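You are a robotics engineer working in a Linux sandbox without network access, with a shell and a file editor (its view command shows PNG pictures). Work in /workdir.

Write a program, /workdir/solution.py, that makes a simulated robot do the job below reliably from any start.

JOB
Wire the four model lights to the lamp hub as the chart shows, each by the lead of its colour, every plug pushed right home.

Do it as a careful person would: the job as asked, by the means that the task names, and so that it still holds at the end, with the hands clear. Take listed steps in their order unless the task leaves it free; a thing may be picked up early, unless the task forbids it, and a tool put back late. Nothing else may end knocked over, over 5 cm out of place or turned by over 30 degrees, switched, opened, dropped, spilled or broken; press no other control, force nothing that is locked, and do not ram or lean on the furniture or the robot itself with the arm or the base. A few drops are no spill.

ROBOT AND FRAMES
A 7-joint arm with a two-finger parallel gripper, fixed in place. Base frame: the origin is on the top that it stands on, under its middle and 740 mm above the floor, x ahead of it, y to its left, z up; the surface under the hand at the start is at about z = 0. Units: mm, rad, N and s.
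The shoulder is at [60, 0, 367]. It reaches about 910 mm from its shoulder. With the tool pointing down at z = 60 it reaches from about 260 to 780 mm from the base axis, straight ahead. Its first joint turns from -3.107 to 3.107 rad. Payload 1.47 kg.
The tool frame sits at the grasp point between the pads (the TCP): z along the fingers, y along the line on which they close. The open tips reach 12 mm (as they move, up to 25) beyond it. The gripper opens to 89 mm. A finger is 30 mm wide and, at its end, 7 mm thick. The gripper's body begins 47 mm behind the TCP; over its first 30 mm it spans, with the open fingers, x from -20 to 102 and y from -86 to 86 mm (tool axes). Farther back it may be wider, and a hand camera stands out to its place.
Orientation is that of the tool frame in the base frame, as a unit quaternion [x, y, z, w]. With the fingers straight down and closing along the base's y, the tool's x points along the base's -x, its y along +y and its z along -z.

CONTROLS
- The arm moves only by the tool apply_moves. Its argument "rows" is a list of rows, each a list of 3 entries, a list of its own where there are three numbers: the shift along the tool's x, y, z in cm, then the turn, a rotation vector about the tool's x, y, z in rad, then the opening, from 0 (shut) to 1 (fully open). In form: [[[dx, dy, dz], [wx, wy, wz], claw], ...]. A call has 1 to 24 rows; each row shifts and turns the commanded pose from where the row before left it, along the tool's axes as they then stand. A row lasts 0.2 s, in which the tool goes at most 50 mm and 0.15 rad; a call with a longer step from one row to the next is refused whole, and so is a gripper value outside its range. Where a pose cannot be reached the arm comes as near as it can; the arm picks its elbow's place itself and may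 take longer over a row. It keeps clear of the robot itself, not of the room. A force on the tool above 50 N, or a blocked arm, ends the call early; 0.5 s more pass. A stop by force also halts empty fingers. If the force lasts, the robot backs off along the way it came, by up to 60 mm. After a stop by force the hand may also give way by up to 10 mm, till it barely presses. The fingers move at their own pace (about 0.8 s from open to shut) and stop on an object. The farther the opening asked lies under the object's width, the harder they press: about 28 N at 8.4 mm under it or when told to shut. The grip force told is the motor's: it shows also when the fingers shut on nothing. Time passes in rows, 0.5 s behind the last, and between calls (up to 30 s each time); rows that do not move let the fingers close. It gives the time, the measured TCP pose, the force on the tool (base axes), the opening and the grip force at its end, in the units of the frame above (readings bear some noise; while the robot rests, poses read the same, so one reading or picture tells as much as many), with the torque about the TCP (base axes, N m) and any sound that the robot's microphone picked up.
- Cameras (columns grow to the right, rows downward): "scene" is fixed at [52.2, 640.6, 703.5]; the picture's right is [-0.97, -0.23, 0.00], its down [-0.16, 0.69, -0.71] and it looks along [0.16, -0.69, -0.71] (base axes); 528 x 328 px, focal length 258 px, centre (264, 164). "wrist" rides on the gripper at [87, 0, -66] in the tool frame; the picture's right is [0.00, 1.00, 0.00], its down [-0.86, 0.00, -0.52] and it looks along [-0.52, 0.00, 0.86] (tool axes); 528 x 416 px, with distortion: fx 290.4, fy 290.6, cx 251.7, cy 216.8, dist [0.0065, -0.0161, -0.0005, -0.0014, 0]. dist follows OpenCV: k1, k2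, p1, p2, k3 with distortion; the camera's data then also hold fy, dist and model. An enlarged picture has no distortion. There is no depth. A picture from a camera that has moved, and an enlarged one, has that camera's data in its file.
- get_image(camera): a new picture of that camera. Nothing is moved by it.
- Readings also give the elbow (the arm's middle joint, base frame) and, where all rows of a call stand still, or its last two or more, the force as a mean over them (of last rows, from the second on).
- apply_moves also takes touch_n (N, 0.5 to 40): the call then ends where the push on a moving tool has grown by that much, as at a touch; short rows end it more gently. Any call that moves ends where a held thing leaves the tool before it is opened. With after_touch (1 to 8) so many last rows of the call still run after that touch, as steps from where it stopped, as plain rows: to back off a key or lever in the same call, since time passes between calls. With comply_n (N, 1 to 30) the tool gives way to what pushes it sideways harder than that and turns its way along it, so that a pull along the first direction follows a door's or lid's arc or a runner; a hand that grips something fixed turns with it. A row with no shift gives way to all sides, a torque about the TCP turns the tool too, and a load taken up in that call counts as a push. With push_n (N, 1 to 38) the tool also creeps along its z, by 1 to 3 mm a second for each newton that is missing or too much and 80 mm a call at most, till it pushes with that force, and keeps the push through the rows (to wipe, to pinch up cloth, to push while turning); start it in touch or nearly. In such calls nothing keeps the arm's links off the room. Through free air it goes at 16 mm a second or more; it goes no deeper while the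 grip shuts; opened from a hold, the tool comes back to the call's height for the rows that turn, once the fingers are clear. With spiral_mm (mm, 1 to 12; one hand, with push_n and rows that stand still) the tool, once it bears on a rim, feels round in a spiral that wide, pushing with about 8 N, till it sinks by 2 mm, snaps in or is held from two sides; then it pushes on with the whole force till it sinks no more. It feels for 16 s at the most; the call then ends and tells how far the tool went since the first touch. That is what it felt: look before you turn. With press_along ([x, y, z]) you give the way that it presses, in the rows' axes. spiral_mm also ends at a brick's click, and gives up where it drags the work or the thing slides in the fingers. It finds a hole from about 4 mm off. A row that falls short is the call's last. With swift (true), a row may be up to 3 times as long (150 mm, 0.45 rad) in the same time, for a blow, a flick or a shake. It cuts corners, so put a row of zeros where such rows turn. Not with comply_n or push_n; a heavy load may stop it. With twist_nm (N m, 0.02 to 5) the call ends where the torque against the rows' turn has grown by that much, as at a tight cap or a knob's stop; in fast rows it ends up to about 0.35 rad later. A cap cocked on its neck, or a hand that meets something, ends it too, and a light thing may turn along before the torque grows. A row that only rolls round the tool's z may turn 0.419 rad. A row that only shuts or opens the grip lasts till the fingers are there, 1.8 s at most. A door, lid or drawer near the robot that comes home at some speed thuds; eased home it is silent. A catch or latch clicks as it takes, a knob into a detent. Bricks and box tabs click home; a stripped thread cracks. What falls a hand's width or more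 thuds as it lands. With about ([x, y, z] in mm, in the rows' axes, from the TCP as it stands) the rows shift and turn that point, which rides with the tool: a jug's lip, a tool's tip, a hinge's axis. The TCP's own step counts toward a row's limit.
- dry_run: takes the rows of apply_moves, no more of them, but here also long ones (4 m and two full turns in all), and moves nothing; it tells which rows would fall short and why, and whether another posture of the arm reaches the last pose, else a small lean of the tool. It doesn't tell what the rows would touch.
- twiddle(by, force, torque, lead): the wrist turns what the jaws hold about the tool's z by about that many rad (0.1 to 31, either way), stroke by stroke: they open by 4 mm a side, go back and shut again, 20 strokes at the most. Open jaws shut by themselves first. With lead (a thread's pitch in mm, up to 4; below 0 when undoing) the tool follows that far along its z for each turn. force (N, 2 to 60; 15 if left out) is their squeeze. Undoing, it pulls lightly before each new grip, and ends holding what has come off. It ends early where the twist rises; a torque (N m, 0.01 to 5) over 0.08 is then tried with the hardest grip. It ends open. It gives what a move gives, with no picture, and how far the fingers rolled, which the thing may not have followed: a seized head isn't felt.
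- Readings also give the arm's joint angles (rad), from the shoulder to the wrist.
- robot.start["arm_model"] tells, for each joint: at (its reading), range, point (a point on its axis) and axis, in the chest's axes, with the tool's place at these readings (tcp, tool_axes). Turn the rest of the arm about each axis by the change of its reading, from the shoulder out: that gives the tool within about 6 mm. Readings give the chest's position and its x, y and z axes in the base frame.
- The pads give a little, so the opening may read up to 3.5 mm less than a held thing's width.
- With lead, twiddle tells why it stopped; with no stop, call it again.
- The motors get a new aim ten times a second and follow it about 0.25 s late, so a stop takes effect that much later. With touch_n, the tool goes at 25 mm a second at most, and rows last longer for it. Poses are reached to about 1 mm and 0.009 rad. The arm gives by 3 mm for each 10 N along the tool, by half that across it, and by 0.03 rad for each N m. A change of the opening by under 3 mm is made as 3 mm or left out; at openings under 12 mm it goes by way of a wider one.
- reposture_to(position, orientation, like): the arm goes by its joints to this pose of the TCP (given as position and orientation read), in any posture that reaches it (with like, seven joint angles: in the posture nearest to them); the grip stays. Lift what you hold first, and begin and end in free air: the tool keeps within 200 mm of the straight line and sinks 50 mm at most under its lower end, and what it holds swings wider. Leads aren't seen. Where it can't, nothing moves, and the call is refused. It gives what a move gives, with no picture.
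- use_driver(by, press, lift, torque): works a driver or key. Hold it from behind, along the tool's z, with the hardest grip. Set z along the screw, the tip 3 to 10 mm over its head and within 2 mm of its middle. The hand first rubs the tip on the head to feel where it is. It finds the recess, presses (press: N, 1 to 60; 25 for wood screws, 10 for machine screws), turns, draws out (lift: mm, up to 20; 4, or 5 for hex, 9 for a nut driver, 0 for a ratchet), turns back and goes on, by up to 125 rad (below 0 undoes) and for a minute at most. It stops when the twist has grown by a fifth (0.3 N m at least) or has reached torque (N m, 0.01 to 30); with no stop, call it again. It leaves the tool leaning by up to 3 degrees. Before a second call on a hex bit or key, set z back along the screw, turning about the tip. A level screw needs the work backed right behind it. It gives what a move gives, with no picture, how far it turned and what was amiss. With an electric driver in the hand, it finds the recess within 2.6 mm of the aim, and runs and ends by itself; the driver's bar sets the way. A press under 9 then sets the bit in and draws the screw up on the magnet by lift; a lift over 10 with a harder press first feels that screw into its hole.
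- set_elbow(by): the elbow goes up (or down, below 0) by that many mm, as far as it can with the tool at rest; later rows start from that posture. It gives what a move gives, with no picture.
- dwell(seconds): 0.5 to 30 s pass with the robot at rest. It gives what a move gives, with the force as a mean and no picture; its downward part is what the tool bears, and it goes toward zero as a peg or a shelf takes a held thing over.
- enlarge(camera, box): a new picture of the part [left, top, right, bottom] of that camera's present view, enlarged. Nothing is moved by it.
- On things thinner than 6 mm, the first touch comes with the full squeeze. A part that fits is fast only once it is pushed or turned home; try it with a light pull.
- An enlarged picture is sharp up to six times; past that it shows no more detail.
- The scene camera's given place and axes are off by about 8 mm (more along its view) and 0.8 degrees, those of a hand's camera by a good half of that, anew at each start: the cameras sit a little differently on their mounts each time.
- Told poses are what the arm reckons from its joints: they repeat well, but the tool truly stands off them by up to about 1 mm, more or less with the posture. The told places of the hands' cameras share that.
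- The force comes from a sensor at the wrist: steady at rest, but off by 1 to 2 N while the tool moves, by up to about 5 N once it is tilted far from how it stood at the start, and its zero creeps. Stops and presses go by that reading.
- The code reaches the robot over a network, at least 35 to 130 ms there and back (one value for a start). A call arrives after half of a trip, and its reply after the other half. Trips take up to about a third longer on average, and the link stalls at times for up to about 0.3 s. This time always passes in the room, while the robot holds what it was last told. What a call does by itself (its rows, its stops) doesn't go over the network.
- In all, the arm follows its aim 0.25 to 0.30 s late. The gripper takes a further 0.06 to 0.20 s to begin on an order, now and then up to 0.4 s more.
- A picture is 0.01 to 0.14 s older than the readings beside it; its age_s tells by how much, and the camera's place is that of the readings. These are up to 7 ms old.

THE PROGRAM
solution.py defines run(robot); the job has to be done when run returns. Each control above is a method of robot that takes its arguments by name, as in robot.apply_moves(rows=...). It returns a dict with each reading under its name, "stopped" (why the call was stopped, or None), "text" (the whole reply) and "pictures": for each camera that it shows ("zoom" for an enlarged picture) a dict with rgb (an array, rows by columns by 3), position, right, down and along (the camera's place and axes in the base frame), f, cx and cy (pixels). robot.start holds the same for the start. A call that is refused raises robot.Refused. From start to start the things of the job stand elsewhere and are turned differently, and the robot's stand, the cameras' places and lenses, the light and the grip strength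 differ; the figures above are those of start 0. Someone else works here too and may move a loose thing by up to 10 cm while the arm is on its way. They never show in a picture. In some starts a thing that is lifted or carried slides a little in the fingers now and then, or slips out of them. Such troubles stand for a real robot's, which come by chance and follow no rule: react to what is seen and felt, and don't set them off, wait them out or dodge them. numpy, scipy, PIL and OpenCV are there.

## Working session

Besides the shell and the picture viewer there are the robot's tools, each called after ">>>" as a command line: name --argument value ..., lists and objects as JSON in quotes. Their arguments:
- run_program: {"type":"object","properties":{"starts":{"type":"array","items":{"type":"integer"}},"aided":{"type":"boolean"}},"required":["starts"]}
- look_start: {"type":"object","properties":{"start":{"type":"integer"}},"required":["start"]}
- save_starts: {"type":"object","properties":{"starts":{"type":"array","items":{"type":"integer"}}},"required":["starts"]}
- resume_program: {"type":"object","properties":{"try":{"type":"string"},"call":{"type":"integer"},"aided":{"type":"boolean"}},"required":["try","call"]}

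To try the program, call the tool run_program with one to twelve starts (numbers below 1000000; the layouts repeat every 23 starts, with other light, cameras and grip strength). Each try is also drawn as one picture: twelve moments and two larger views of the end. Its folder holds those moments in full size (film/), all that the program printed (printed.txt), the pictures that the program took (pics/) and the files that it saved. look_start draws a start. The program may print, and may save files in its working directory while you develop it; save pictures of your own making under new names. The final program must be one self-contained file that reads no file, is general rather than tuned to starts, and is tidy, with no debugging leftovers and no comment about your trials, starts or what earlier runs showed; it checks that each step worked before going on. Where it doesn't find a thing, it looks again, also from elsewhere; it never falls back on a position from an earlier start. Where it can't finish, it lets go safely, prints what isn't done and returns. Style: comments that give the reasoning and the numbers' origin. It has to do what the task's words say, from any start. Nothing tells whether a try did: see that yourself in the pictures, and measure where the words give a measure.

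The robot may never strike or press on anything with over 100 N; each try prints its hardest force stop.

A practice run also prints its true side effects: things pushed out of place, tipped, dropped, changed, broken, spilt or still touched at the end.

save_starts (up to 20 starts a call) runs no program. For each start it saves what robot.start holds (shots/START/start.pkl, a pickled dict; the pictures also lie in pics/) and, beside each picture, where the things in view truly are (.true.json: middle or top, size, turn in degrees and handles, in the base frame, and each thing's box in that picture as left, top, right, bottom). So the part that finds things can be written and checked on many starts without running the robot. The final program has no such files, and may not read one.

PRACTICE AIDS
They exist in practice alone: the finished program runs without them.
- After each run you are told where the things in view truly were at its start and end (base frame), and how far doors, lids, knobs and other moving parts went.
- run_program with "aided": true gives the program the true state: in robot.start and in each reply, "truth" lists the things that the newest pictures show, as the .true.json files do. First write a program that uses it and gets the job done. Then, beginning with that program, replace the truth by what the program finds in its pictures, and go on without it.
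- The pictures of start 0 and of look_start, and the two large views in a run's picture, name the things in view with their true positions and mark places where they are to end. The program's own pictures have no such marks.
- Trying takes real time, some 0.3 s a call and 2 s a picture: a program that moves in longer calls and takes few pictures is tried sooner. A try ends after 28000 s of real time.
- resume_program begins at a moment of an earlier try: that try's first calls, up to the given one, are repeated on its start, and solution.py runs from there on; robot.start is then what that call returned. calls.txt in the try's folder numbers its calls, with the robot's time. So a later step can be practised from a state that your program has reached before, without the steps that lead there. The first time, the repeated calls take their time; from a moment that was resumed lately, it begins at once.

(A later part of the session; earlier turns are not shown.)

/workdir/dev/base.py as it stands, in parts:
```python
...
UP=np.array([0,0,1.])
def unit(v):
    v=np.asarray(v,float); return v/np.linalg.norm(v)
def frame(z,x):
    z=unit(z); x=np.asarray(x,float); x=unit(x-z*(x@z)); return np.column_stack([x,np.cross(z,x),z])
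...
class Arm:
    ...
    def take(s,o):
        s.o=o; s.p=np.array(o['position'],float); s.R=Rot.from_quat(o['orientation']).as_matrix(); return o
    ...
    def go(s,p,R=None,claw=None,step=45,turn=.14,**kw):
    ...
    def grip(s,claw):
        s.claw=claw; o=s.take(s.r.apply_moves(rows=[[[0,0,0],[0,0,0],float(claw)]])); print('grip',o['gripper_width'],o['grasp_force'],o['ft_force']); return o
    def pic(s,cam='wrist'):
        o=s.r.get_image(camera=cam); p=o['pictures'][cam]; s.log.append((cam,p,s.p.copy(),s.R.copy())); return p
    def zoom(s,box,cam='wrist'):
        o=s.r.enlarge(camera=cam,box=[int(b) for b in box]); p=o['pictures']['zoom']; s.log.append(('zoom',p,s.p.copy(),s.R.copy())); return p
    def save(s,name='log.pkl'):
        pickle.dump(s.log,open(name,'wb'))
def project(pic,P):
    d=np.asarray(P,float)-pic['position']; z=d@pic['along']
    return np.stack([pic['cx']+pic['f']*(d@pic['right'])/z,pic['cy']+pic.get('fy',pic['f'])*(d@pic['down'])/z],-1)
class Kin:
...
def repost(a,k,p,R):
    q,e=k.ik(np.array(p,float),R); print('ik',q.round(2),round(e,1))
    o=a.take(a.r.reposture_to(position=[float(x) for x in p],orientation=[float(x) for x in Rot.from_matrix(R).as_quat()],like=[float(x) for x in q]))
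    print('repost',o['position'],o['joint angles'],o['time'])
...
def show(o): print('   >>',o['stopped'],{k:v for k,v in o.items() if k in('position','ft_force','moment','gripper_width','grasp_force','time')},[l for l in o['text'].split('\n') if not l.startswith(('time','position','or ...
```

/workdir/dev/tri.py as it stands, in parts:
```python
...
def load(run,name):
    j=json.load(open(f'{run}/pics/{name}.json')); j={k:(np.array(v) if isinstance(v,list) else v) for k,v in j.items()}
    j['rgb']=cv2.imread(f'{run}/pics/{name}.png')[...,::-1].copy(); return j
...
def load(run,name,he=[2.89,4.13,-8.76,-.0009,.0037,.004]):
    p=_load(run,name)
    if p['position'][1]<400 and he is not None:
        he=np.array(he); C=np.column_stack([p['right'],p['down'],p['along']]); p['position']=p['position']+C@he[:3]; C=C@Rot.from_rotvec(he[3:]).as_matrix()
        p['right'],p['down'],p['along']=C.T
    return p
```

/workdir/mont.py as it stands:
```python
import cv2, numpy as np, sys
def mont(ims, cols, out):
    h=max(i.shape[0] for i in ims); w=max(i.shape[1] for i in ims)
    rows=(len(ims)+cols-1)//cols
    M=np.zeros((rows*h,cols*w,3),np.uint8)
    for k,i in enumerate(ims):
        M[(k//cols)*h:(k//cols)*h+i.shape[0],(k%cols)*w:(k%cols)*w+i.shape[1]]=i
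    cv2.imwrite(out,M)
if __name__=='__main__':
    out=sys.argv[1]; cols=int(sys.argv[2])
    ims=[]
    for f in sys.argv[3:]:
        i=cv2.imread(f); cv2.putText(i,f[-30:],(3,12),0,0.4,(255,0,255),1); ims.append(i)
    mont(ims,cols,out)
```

View /workdir/v/a.png

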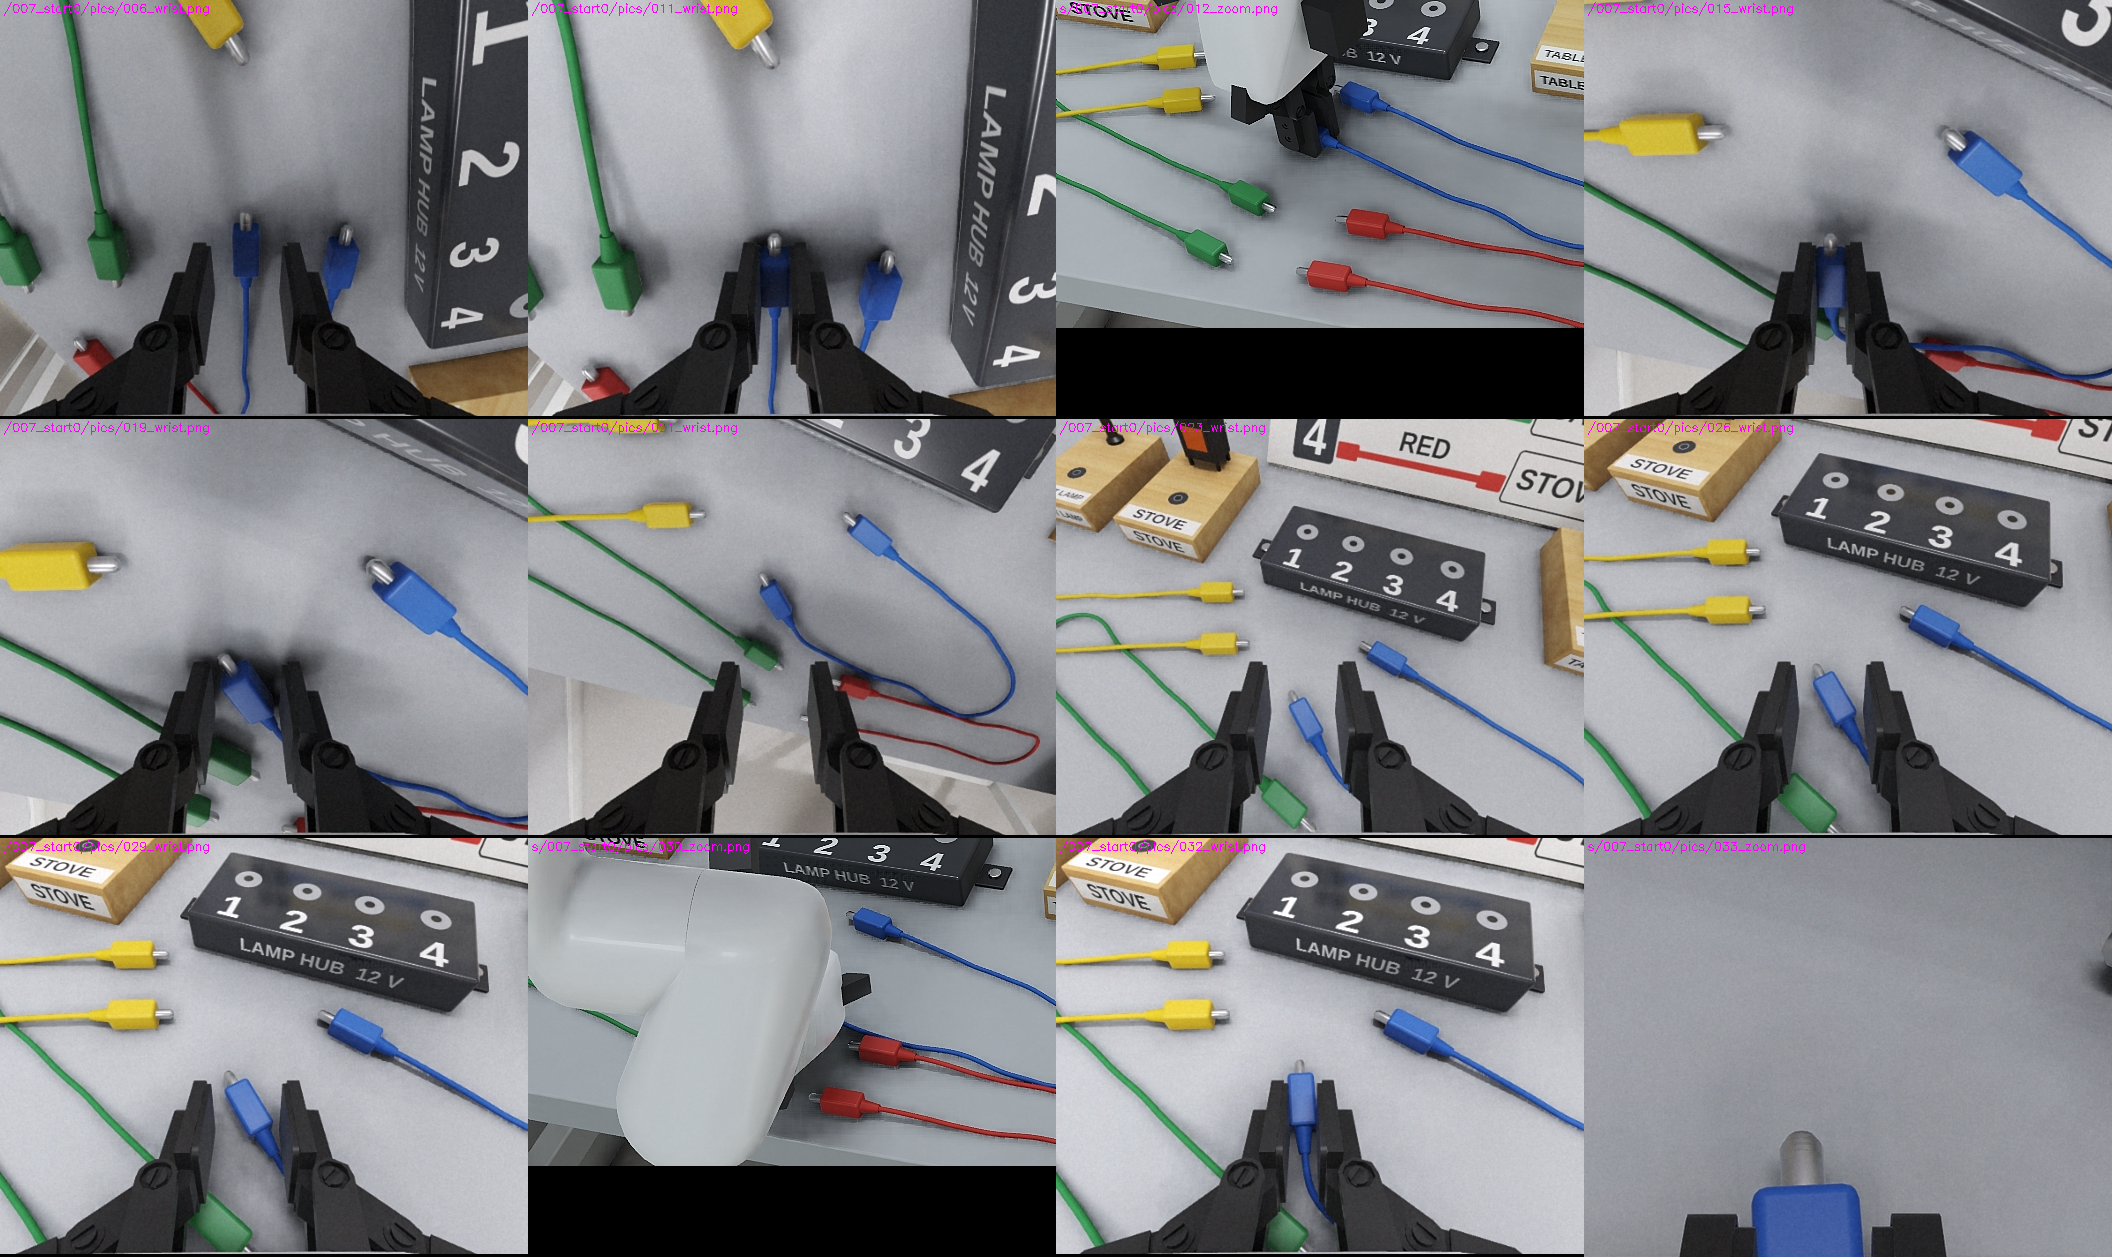

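View /workdir/v/b.png

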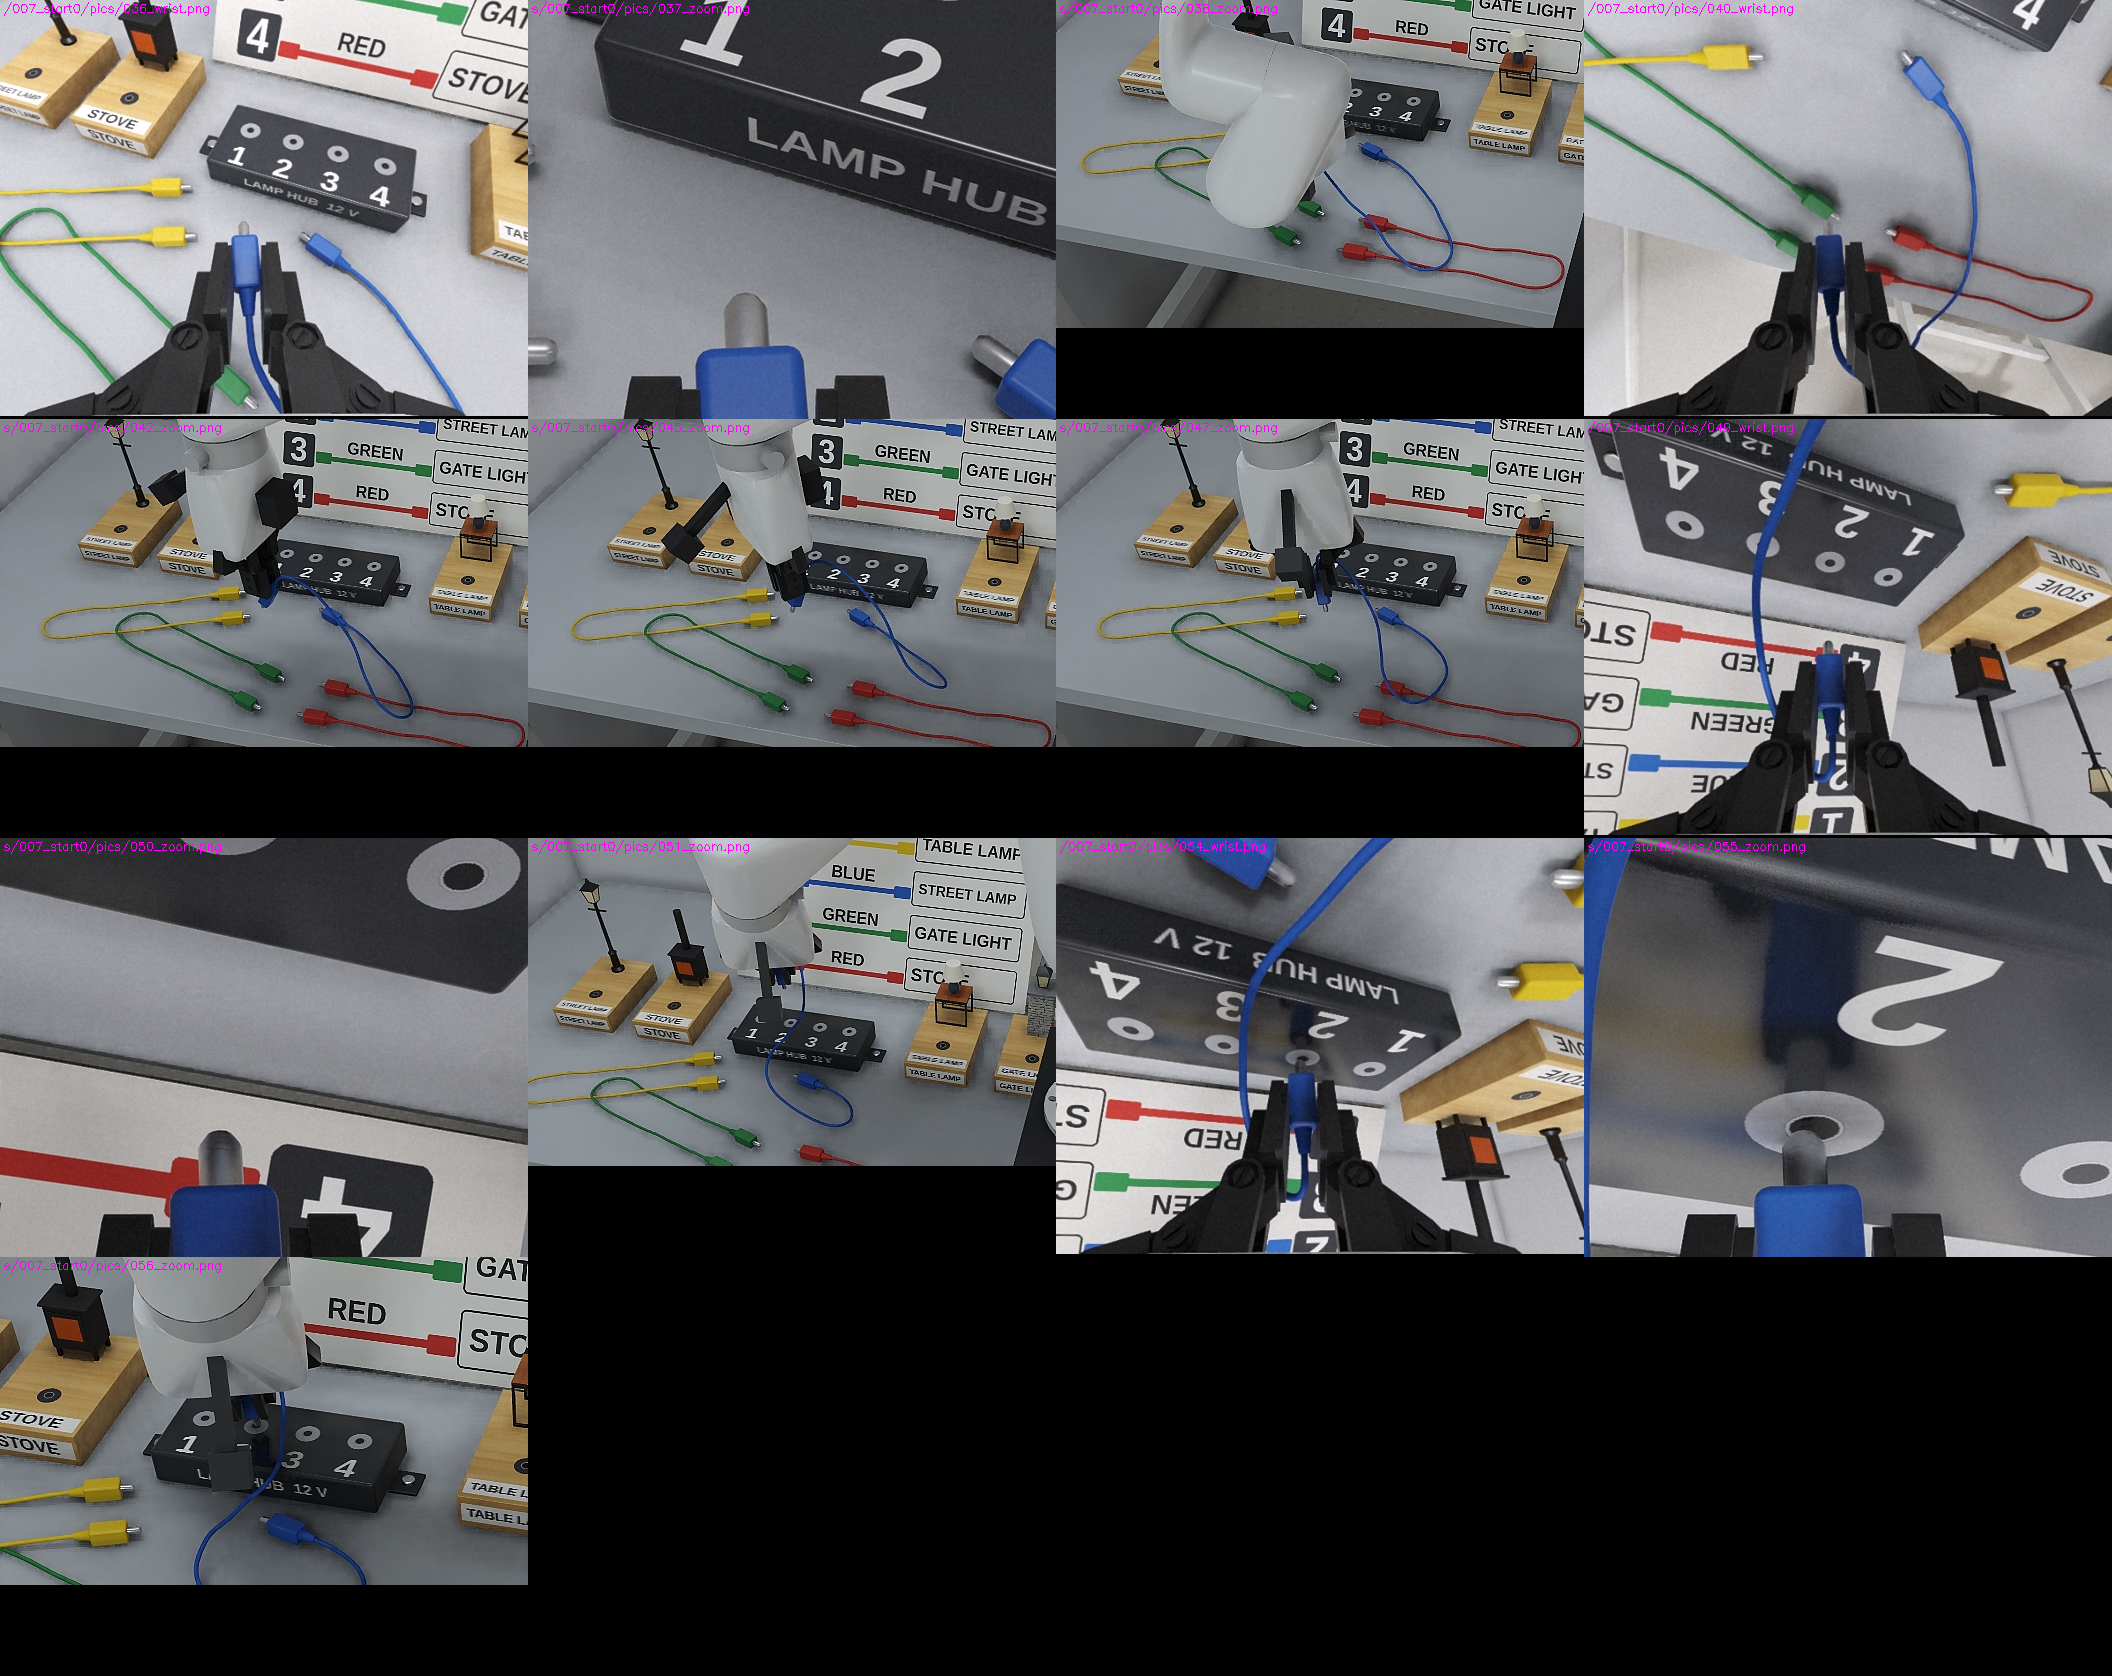

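```bash
cd /workdir; cat > dev/e1.py <<'E'
def run(robot):
    a=Arm(robot); a.claw=0
    a.save=lambda:None
    for i in range(26):
        o=a.take(robot.apply_moves(rows=[[list(map(float,a.R.T@-UP*.1)),[0,0,0],0],[[0,0,0],[0,0,0],0],[[0,0,0],[0,0,0],0]])); show(o)
        if i%4==3: a.zoom([190,170,320,272])
        if o['ft_force'][2]>36: break
    a.zoom([190,170,320,272]); a.pic()
    for i in range(16):
        o=a.take(robot.apply_moves(rows=[[list(map(float,a.R.T@UP*.1)),[0,0,0],0],[[0,0,0],[0,0,0],0],[[0,0,0],[0,0,0],0]])); show(o)
        if o['ft_force'][2]<-2: break
    a.zoom([190,170,320,272])
    show(a.grip(25/88.8)); a.pic(); a.zoom([190,170,320,272])
    a.go(a.p-a.R[:,2]*40); a.pic();  a.go(a.p-a.R[:,2]*80); a.pic(); a.go(a.p+[0,100,100]); a.pic(); a.zoom([170,90,290,165],'scene')
E
cat dev/base.py dev/e1.py > solution.py; tail -3 runs/007_start0/calls.txt
```

```text
47 41.1 s get_image
48 41.2 s enlarge
49 41.3 s enlarge
```

>>> resume_program --try "runs/007_start0" --call 46

```text
start 0: the program ran to its end; ended at 100 s after 60 calls; force stops 0; side effects: none; picture: runs/008_start0/film.png
truly, at the start (base frame, mm): blue lead middle [315.0, -18.0, 2.0]; blue plug middle [449.0, -30.0, 7.0], turned 145.0 degrees; blue plug middle [429.0, -74.0, 7.0], turned 67.0 degrees; red lead middle [255.0, 64.0, 2.0]; red plug middle [387.0, 89.0, 7.0], turned 8.0 degrees; red plug middle [380.0, 41.0, 7.0], turned -99.0 degrees; yellow lead middle [683.0, -18.0, 3.0]; yellow plug middle [550.0, -43.0, 7.0], turned -162.0 degrees; yellow plug middle [575.0, -85.0, 7.0], turned 48.0 degrees; green lead middle [592.0, 18.0, 3.0]; green plug middle [474.0, 83.0, 7.0], turned -115.0 degrees; green plug middle [466.0, 36.0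, 7.0], turned -71.0 degrees; wiring chart middle [401.0, -367.0, 133.0], turned -180.0 degrees
truly, at the end (base frame, mm): blue lead middle [432.0, -62.0, 22.0]; blue plug middle [480.0, -155.0, 42.0], turned -71.0 degrees; blue plug middle [429.0, -75.0, 7.0], turned 93.0 degrees; red lead middle [255.0, 66.0, 2.0]; red plug middle [387.0, 89.0, 7.0], turned 0.0 degrees; red plug middle [380.0, 42.0, 7.0], turned -145.0 degrees; yellow lead middle [683.0, -18.0, 3.0]; yellow plug middle [550.0, -43.0, 7.0], turned -162.0 degrees; yellow plug middle [575.0, -85.0, 7.0], turned 48.0 degrees; green lead middle [592.0, 18.0, 3.0]; green plug middle [474.0, 83.0, 7.0], turned -115.0 degrees; green plug middle [466.0, 36.0, 7.0], turned -71.0 degrees; wiring chart middle [401.0, -367.0, 133.0], turned -180.0 degrees
> None {'time': 83.1, 'position': [473.8, -136.2, 64.8], 'ft_force': [-3.0, -0.3, 14.7], 'moment': [-0.25, -0.14, -0.04], 'gripper_width': 12.8, 'grasp_force': 28.1} ['mean force: [-2.94, -0.32, 14.61]']
   >> None {'time': 84.3, 'position': [473.8, -136.3, 64.8], 'ft_force': [-1.8, -0.6, 12.1], 'moment': [-0.22, -0.12, -0.04], 'gripper_width': 12.8, 'grasp_force': 28.1} ['mean force: [-1.93, -0.63, 12.18]']
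   >> None {'time': 85.6, 'position': [473.9, -136.3, 64.9], 'ft_force': [-2.4, -0.7, 10.7], 'moment': [-0.21, -0.09, -0.05], 'gripper_width': 12.8, 'grasp_force': 27.7} ['mean force: [-2.45, -0.86, 10.56]']
   >> None {'time': 86.8, 'position': [473.8, -136.4, 64.9], 'ft_force': [-0.1, -1.3, 7.3], 'moment': [-0.13, -0.14, 0.0], 'gripper_width': 12.8, 'grasp_force': 28.1} ['mean force: [-0.05, -1.34, 7.39]']
   >> None {'time': 88.1, 'position': [473.8, -136.6, 64.9], 'ft_force': [-0.5, -1.3, 5.7], 'moment': [-0.13, -0.11, -0.02], 'gripper_width': 12.8, 'grasp_force': 28.2} ['mean force: [-0.4, -1.5, 5.71]']
   >> None {'time': 89.3, 'position': [473.8, -136.6, 65.0], 'ft_force': [0.2, -1.9, 3.3], 'moment': [-0.05, -0.14, 0.01], 'gripper_width': 12.8, 'grasp_force': 28.1} ['mean force: [0.37, -1.94, 3.32]']
   >> None {'time': 90.6, 'position': [473.8, -136.7, 65.0], 'ft_force': [1.1, -2.4, 0.9], 'moment': [-0.02, -0.15, 0.04], 'gripper_width': 12.8, 'grasp_force': 27.9} ['mean force: [1.34, -2.43, 0.8]']
   >> None {'time': 91.8, 'position': [473.8, -136.7, 65.1], 'ft_force': [2.5, -2.7, -1.9], 'moment': [-0.01, -0.11, 0.03], 'gripper_width': 12.8, 'grasp_force': 28.1} ['mean force: [2.37, -2.75, -1.63]']
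   >> None {'time': 93.1, 'position': [473.7, -136.8, 65.1], 'ft_force': [3.4, -2.8, -4.2], 'moment': [0.03, -0.12, 0.05], 'gripper_width': 12.8, 'grasp_force': 27.8} ['mean force: [3.35, -3.01, -4.04]']
grip 24.8 0.0 [0.1, 0.0, 0.4]
   >> None {'time': 94.6, 'position': [473.7, -136.7, 65.0], 'ft_force': [0.1, 0.0, 0.4], 'moment': [0.05, -0.02, 0.01], 'gripper_width': 24.8, 'grasp_force': 0.0} ['mean force: [0.27, -0.42, 0.68]']
go [ 466.9 -118.    99.7] err [-1.5  1.1  2.1] 0.002 F [-0.1, -0.5, 0.4] w 24.8 q [-0.314, 0.298, 0.127, 2.468, -1.414, 0.485, -0.794] t 95.7 []
go [451.7 -79.4 171.1] err [ 1.3 -0.2  0.2] 0.000 F [0.3, -0.4, 0.3] w 24.8 q [-0.278, 0.021, 0.223, 2.587, -1.042, 0.567, -1.063] t 97.0 []
go [453.   20.4 271.3] err [-0.1 -0.6  0.3] 0.002 F [0.2, -0.3, 0.5] w 24.8 q [-0.082, -0.206, 0.367, 2.484, -0.585, 0.902, -1.258] t 99.4 []
```

```bash
cd /workdir; head -28 runs/008_start0/printed.txt | sed -e "s/'gripper_width.*\} //" | cut -c1-220; python3 mont.py v/a.png 5 $(ls runs/008_start0/pics/*.png | tail -15)
```

```text
   >> None {'time': 42.3, 'position': [473.4, -135.2, 77.5], 'ft_force': [-0.2, -0.1, 0.3], 'moment': [0.07, -0.05, 0.01], ['mean force: [-0.08, -0.02, 0.16]']
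   >> None {'time': 43.5, 'position': [473.4, -135.1, 76.3], 'ft_force': [0.1, -0.1, 0.3], 'moment': [0.06, -0.01, 0.0], ['mean force: [0.09, -0.13, 0.28]']
   >> None {'time': 44.8, 'position': [473.5, -135.2, 75.5], 'ft_force': [0.3, -0.2, 0.9], 'moment': [0.0, -0.05, 0.02], ['mean force: [0.23, -0.26, 0.9]']
   >> None {'time': 46.0, 'position': [473.5, -135.2, 74.9], 'ft_force': [0.0, -0.2, 2.0], 'moment': [-0.02, -0.02, -0.01], ['mean force: [-0.04, -0.26, 2.07]']
   >> None {'time': 47.4, 'position': [473.8, -135.3, 74.2], 'ft_force': [-0.3, -0.3, 2.9], 'moment': [-0.01, -0.04, 0.01], ['mean force: [-0.24, -0.27, 2.79]']
   >> None {'time': 48.6, 'position': [473.5, -135.2, 73.4], 'ft_force': [-0.5, -0.4, 3.8], 'moment': [-0.01, -0.01, -0.01], ['mean force: [-0.47, -0.27, 3.88]']
   >> None {'time': 49.9, 'position': [473.3, -135.2, 73.1], 'ft_force': [0.4, -0.1, 4.4], 'moment': [-0.03, -0.05, 0.0], ['mean force: [0.24, -0.04, 4.53]']
   >> None {'time': 51.1, 'position': [473.6, -135.2, 72.3], 'ft_force': [-1.3, 0.2, 6.3], 'moment': [-0.06, 0.01, -0.02], ['mean force: [-1.2, 0.18, 6.15]']
   >> None {'time': 52.5, 'position': [473.5, -135.2, 72.0], 'ft_force': [-0.5, 0.3, 6.8], 'moment': [-0.08, -0.03, -0.02], ['mean force: [-0.59, 0.27, 6.8]']
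   >> None {'time': 53.7, 'position': [473.7, -135.3, 70.2], 'ft_force': [-1.8, 1.2, 7.9], 'moment': [-0.03, 0.07, -0.05], ['mean force: [-1.95, 1.19, 7.78]']
   >> None {'time': 55.0, 'position': [473.5, -135.2, 70.1], 'ft_force': [-0.7, 0.4, 7.6], 'moment': [-0.06, -0.01, -0.01], ['mean force: [-0.75, 0.43, 7.63]']
   >> None {'time': 56.2, 'position': [473.4, -135.2, 69.0], 'ft_force': [-0.8, 1.2, 7.9], 'moment': [-0.03, 0.0, -0.01], ['mean force: [-0.84, 1.24, 7.87]']
   >> None {'time': 57.5, 'position': [473.7, -135.0, 67.6], 'ft_force': [-1.4, 0.0, 8.3], 'moment': [-0.05, 0.02, -0.02], ['mean force: [-1.36, 0.03, 8.05]', 'heard: snap']
   >> None {'time': 58.8, 'position': [473.5, -135.3, 67.0], 'ft_force': [-0.8, 0.1, 9.6], 'moment': [-0.05, 0.01, -0.04], ['mean force: [-0.94, 0.03, 9.48]']
   >> None {'time': 60.1, 'position': [473.7, -135.3, 67.0], 'ft_force': [-2.6, 0.0, 11.8], 'moment': [-0.02, 0.04, -0.07], ['mean force: [-2.75, 0.13, 11.7]']
   >> None {'time': 61.3, 'position': [473.6, -135.3, 67.0], 'ft_force': [-2.4, 0.6, 13.3], 'moment': [-0.06, -0.02, -0.05], ['mean force: [-2.36, 0.51, 13.34]']
   >> None {'time': 62.6, 'position': [473.6, -135.3, 66.9], 'ft_force': [-3.0, 0.7, 15.6], 'moment': [-0.1, 0.01, -0.07], ['mean force: [-3.09, 0.75, 15.65]']
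   >> None {'time': 63.9, 'position': [473.9, -135.7, 66.7], 'ft_force': [-3.9, 0.7, 18.0], 'moment': [-0.11, 0.01, -0.06], ['mean force: [-3.7, 0.76, 17.76]']
   >> None {'time': 65.2, 'position': [473.9, -135.7, 66.7], 'ft_force': [-5.0, 1.4, 20.6], 'moment': [-0.19, 0.01, -0.09], ['mean force: [-5.12, 1.43, 20.52]']
   >> None {'time': 66.4, 'position': [473.9, -135.7, 66.6], 'ft_force': [-6.0, 1.8, 23.1], 'moment': [-0.25, 0.01, -0.1], ['mean force: [-6.05, 1.81, 22.99]']
   >> None {'time': 67.8, 'position': [473.9, -135.7, 66.5], 'ft_force': [-6.9, 2.1, 25.4], 'moment': [-0.31, 0.01, -0.13], ['mean force: [-6.98, 2.12, 25.36]']
   >> None {'time': 69.0, 'position': [473.9, -135.8, 66.3], 'ft_force': [-7.7, 2.1, 26.7], 'moment': [-0.37, -0.03, -0.12], ['mean force: [-7.6, 2.13, 26.77]']
   >> None {'time': 70.3, 'position': [474.0, -135.6, 65.6], 'ft_force': [-8.5, 2.3, 28.7], 'moment': [-0.41, -0.03, -0.13], ['mean force: [-8.3, 2.35, 28.42]']
   >> None {'time': 71.5, 'position': [474.0, -135.7, 65.4], 'ft_force': [-9.1, 2.4, 30.0], 'moment': [-0.4, -0.04, -0.13], ['mean force: [-8.87, 2.53, 29.76]']
   >> None {'time': 72.9, 'position': [474.0, -135.9, 64.8], 'ft_force': [-9.5, 2.6, 31.0], 'moment': [-0.46, -0.02, -0.16], ['mean force: [-9.41, 2.5, 30.99]']
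   >> None {'time': 74.1, 'position': [474.0, -135.9, 64.6], 'ft_force': [-10.0, 2.6, 32.3], 'moment': [-0.44, -0.02, -0.15], ['mean force: [-9.91, 2.7, 32.18]']
   >> None {'time': 75.5, 'position': [473.9, -135.9, 64.6], 'ft_force': [-9.2, 2.6, 30.1], 'moment': [-0.46, -0.04, -0.15], ['mean force: [-9.27, 2.54, 30.28]']
   >> None {'time': 76.8, 'position': [473.9, -136.0, 64.6], 'ft_force': [-8.3, 2.3, 27.4], 'moment': [-0.43, -0.08, -0.13], ['mean force: [-8.31, 2.3, 27.64]']
```

View /workdir/v/a.png

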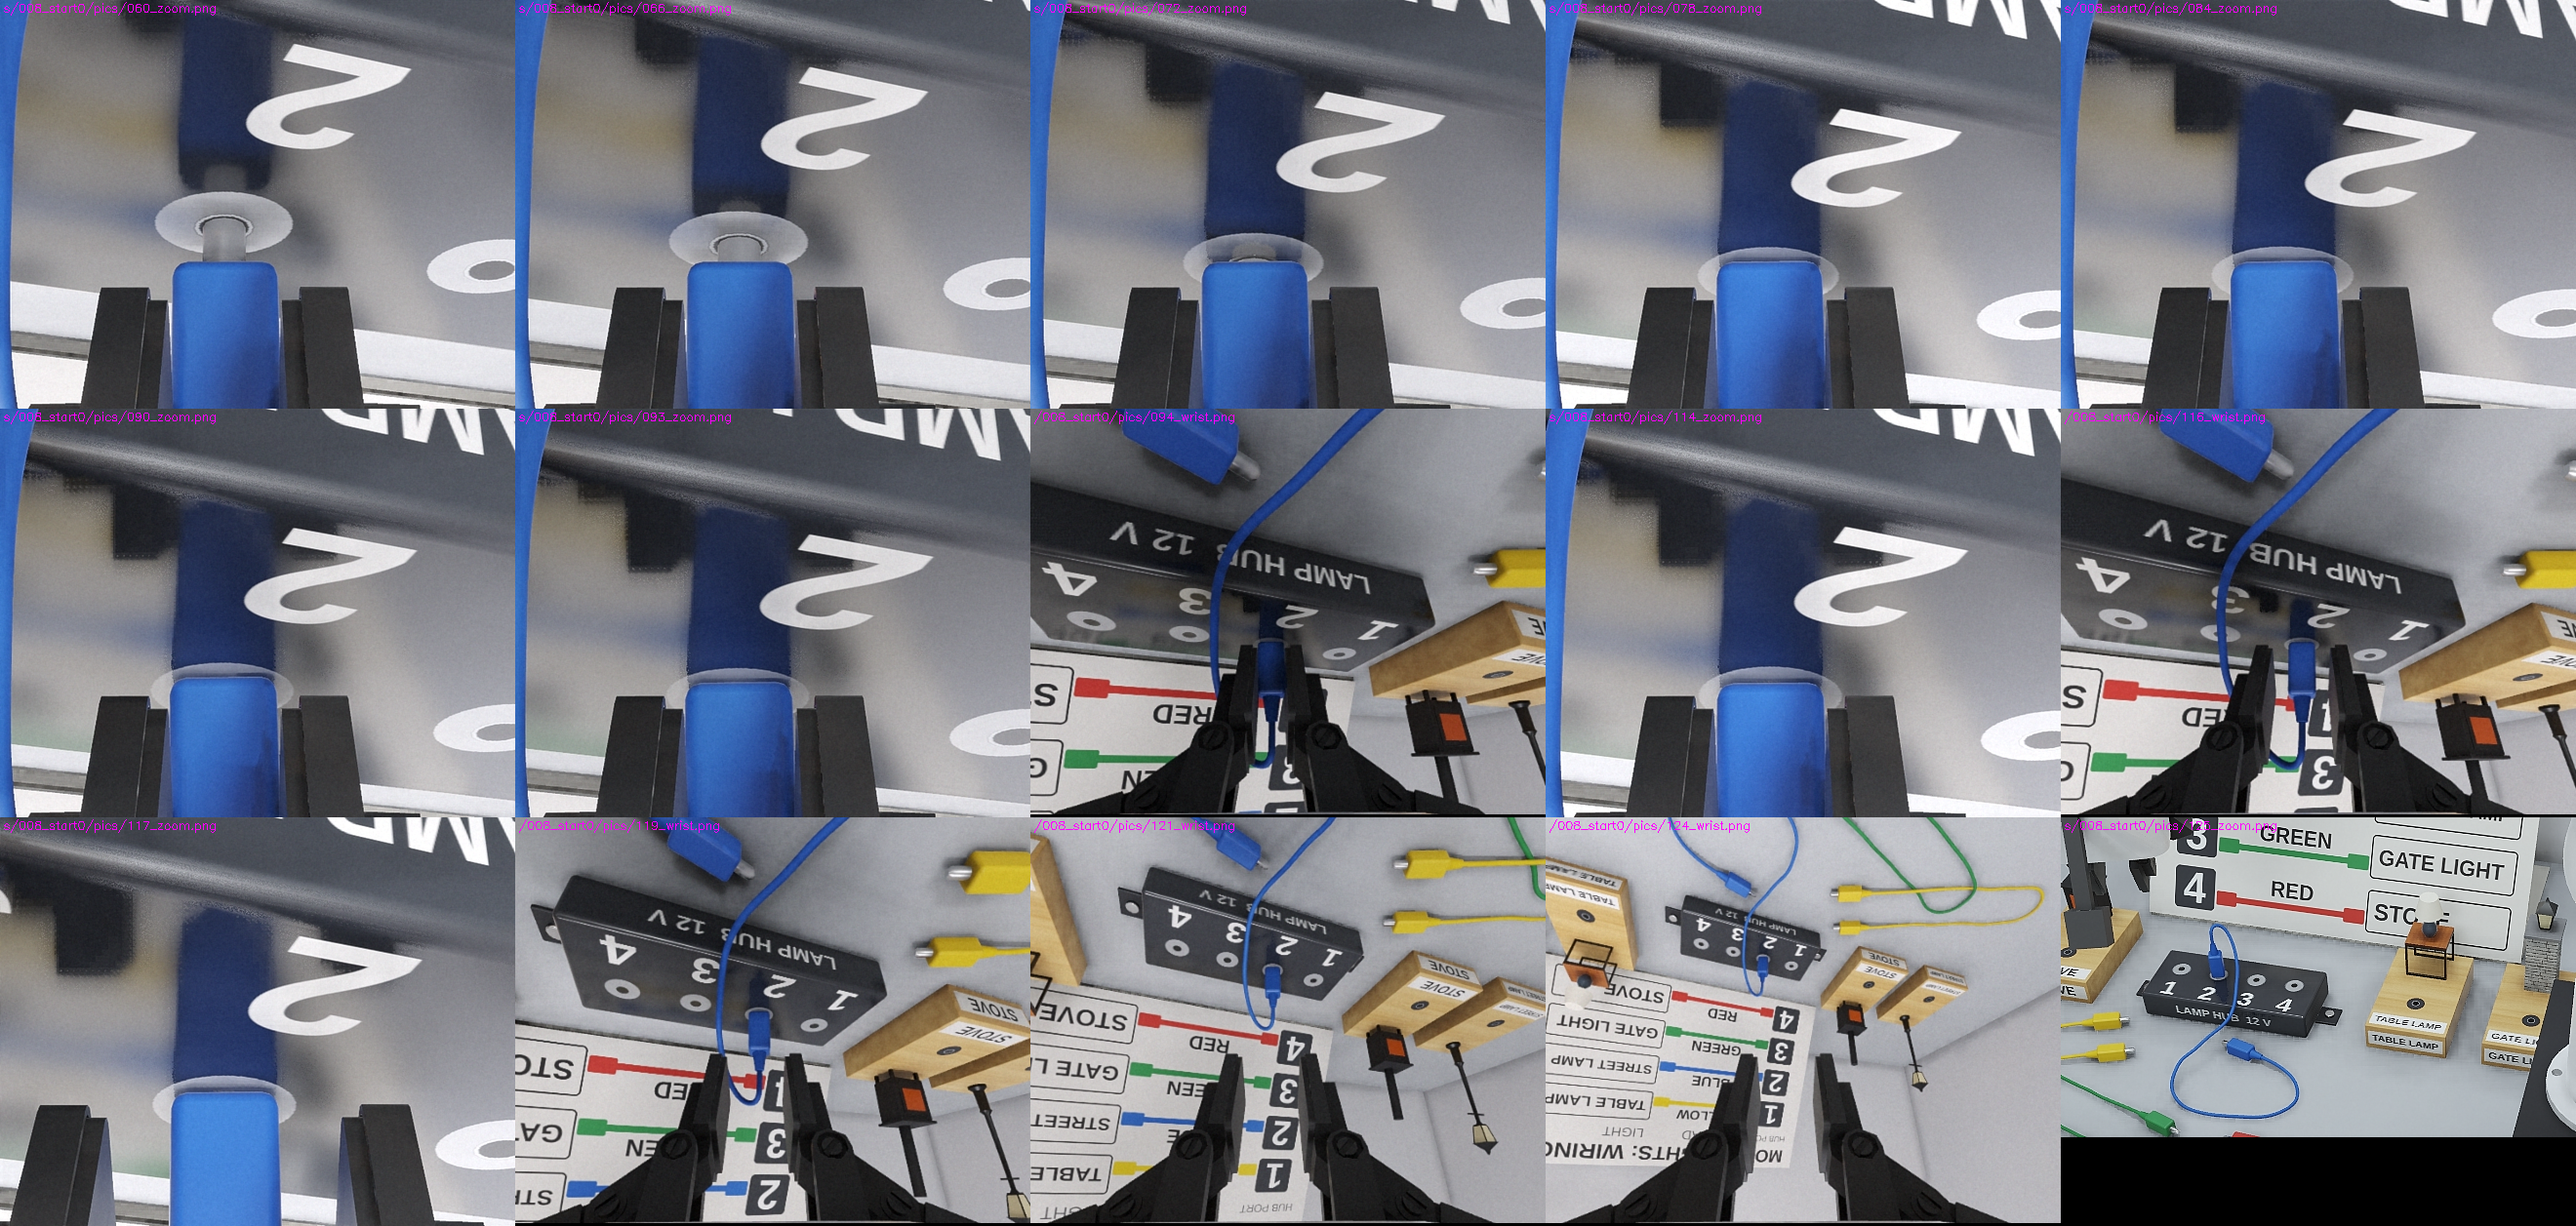

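```bash
cd /workdir; cat > dev/e1.py <<'E'
def run(robot):
    a=Arm(robot); k=Kin(robot.start)
    sc=robot.start['pictures']['scene']; eye=sc['position']
    a.go([450,0,400])
    p=np.array([420,150,250.]); 
    v=unit(eye-(p+UP*100)); h=unit([v[0],v[1],0]); 
    z=-unit(UP-v*(UP@v))
    R=frame(z,np.cross(v,z)); 
    if R[0,0]<0: R=frame(z,-R[:,0])
    repost(a,k,p,R); a.grip(14/88.8); robot.dwell(seconds=.6)
    def shot():
        c=project(sc,a.p-a.R[:,2]*70); a.zoom([c[0]-75,max(0,c[1]-50),c[0]+75,c[1]+50],'scene')
        a.pic('scene')
    shot()
    a.go(p,frame(z,v)); robot.dwell(seconds=.6); shot()
    a.grip(32/88.8); shot()
    a.save()
E
cat dev/base.py dev/e1.py > solution.py
```

```text
(no output)
```

>>> run_program --starts '[0]'

```text
start 0: the program ran to its end; ended at 15 s after 13 calls; force stops 0; side effects: none; picture: runs/009_start0/film.png
truly, at the start (base frame, mm): blue lead middle [315.0, -18.0, 2.0]; blue plug middle [449.0, -30.0, 7.0], turned 145.0 degrees; blue plug middle [429.0, -74.0, 7.0], turned 67.0 degrees; red lead middle [255.0, 64.0, 2.0]; red plug middle [387.0, 89.0, 7.0], turned 8.0 degrees; red plug middle [380.0, 41.0, 7.0], turned -99.0 degrees; yellow lead middle [683.0, -18.0, 3.0]; yellow plug middle [550.0, -43.0, 7.0], turned -162.0 degrees; yellow plug middle [575.0, -85.0, 7.0], turned 48.0 degrees; green lead middle [592.0, 18.0, 3.0]; green plug middle [474.0, 83.0, 7.0], turned -115.0 degrees; green plug middle [466.0, 36.0, 7.0], turned -71.0 degrees; wiring chart middle [401.0, -367.0, 133.0], turned -180.0 degrees
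truly, at the end (base frame, mm): blue lead middle [315.0, -18.0, 2.0]; blue plug middle [449.0, -30.0, 7.0], turned 145.0 degrees; blue plug middle [429.0, -74.0, 7.0], turned 67.0 degrees; red lead middle [255.0, 64.0, 2.0]; red plug middle [387.0, 89.0, 7.0], turned 8.0 degrees; red plug middle [380.0, 41.0, 7.0], turned -99.0 degrees; yellow lead middle [683.0, -18.0, 3.0]; yellow plug middle [550.0, -43.0, 7.0], turned -162.0 degrees; yellow plug middle [575.0, -85.0, 7.0], turned 48.0 degrees; green lead middle [592.0, 18.0, 3.0]; green plug middle [474.0, 83.0, 7.0], turned -115.0 degrees; green plug middle [466.0, 36.0, 7.0], turned -71.0 degrees
go [450   0 400] err [0.  0.3 0.4] 0.005 F [-0.1, 0.1, 0.0] w 88.8 q [-1.595, -1.014, 1.016, 2.063, 0.815, 1.714, 2.403] t 1.4 []
ik [ 0.15  0.02 -0.    2.27  0.5   1.16 -0.77] 0.0
repost [419.9, 150.5, 249.9] [0.061, 0.023, 0.093, 2.272, 0.496, 1.161, -0.763] 5.8
grip 14.0 0.1 [-0.2, -0.1, -0.2]
go [420. 150. 250.] err [-0.3  0.  -0.6] 0.005 F [-0.4, -0.1, 0.0] w 14.0 q [0.047, 0.021, 0.103, 2.276, 0.501, 1.159, -2.34] t 11.9 []
grip 32.0 0.0 [0.0, -0.2, -0.1]
```

```bash
cd /workdir; cat > dev/t3.py <<'E'
import sys,glob; sys.path.insert(0,'dev'); sys.path.insert(0,'.')
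import pickle,numpy as np,cv2
from base import project
from mont import mont
log=pickle.load(open(sorted(glob.glob('runs/*_start0/log.pkl'))[-1],'rb'))
out=[]
for i,(c,p,tp,tR) in enumerate(log):
    if c!='zoom': continue
    ax=0 if i==0 else 1
    X,Z=np.meshgrid(np.arange(-130,130,.4),np.arange(-220,50,.4))
    G=tp+X[...,None]*tR[:,ax]+Z[...,None]*tR[:,2]; m=project(p,G).astype('f')
    im=cv2.remap(p['rgb'][...,::-1].copy(),m[...,0],m[...,1],cv2.INTER_CUBIC)
    for x in range(-120,130,20): cv2.line(im,(int((x+130)/.4),0),(int((x+130)/.4),700),(0,0,255) if x==0 else (0,200,0),1); cv2.putText(im,str(x),(int((x+130)/.4),10),0,.4,(255,0,255))
    for z in range(-200,50,20): cv2.line(im,(0,int((z+220)/.4)),(700,int((z+220)/.4)),(0,0,255) if z==0 else (0,200,0),1); cv2.putText(im,str(z),(0,int((z+220)/.4)),0,.4,(255,0,255))
    out.append(im)
mont(out,3,'v/a.png')
E
python3 dev/t3.py
```

```text
(no output)
```

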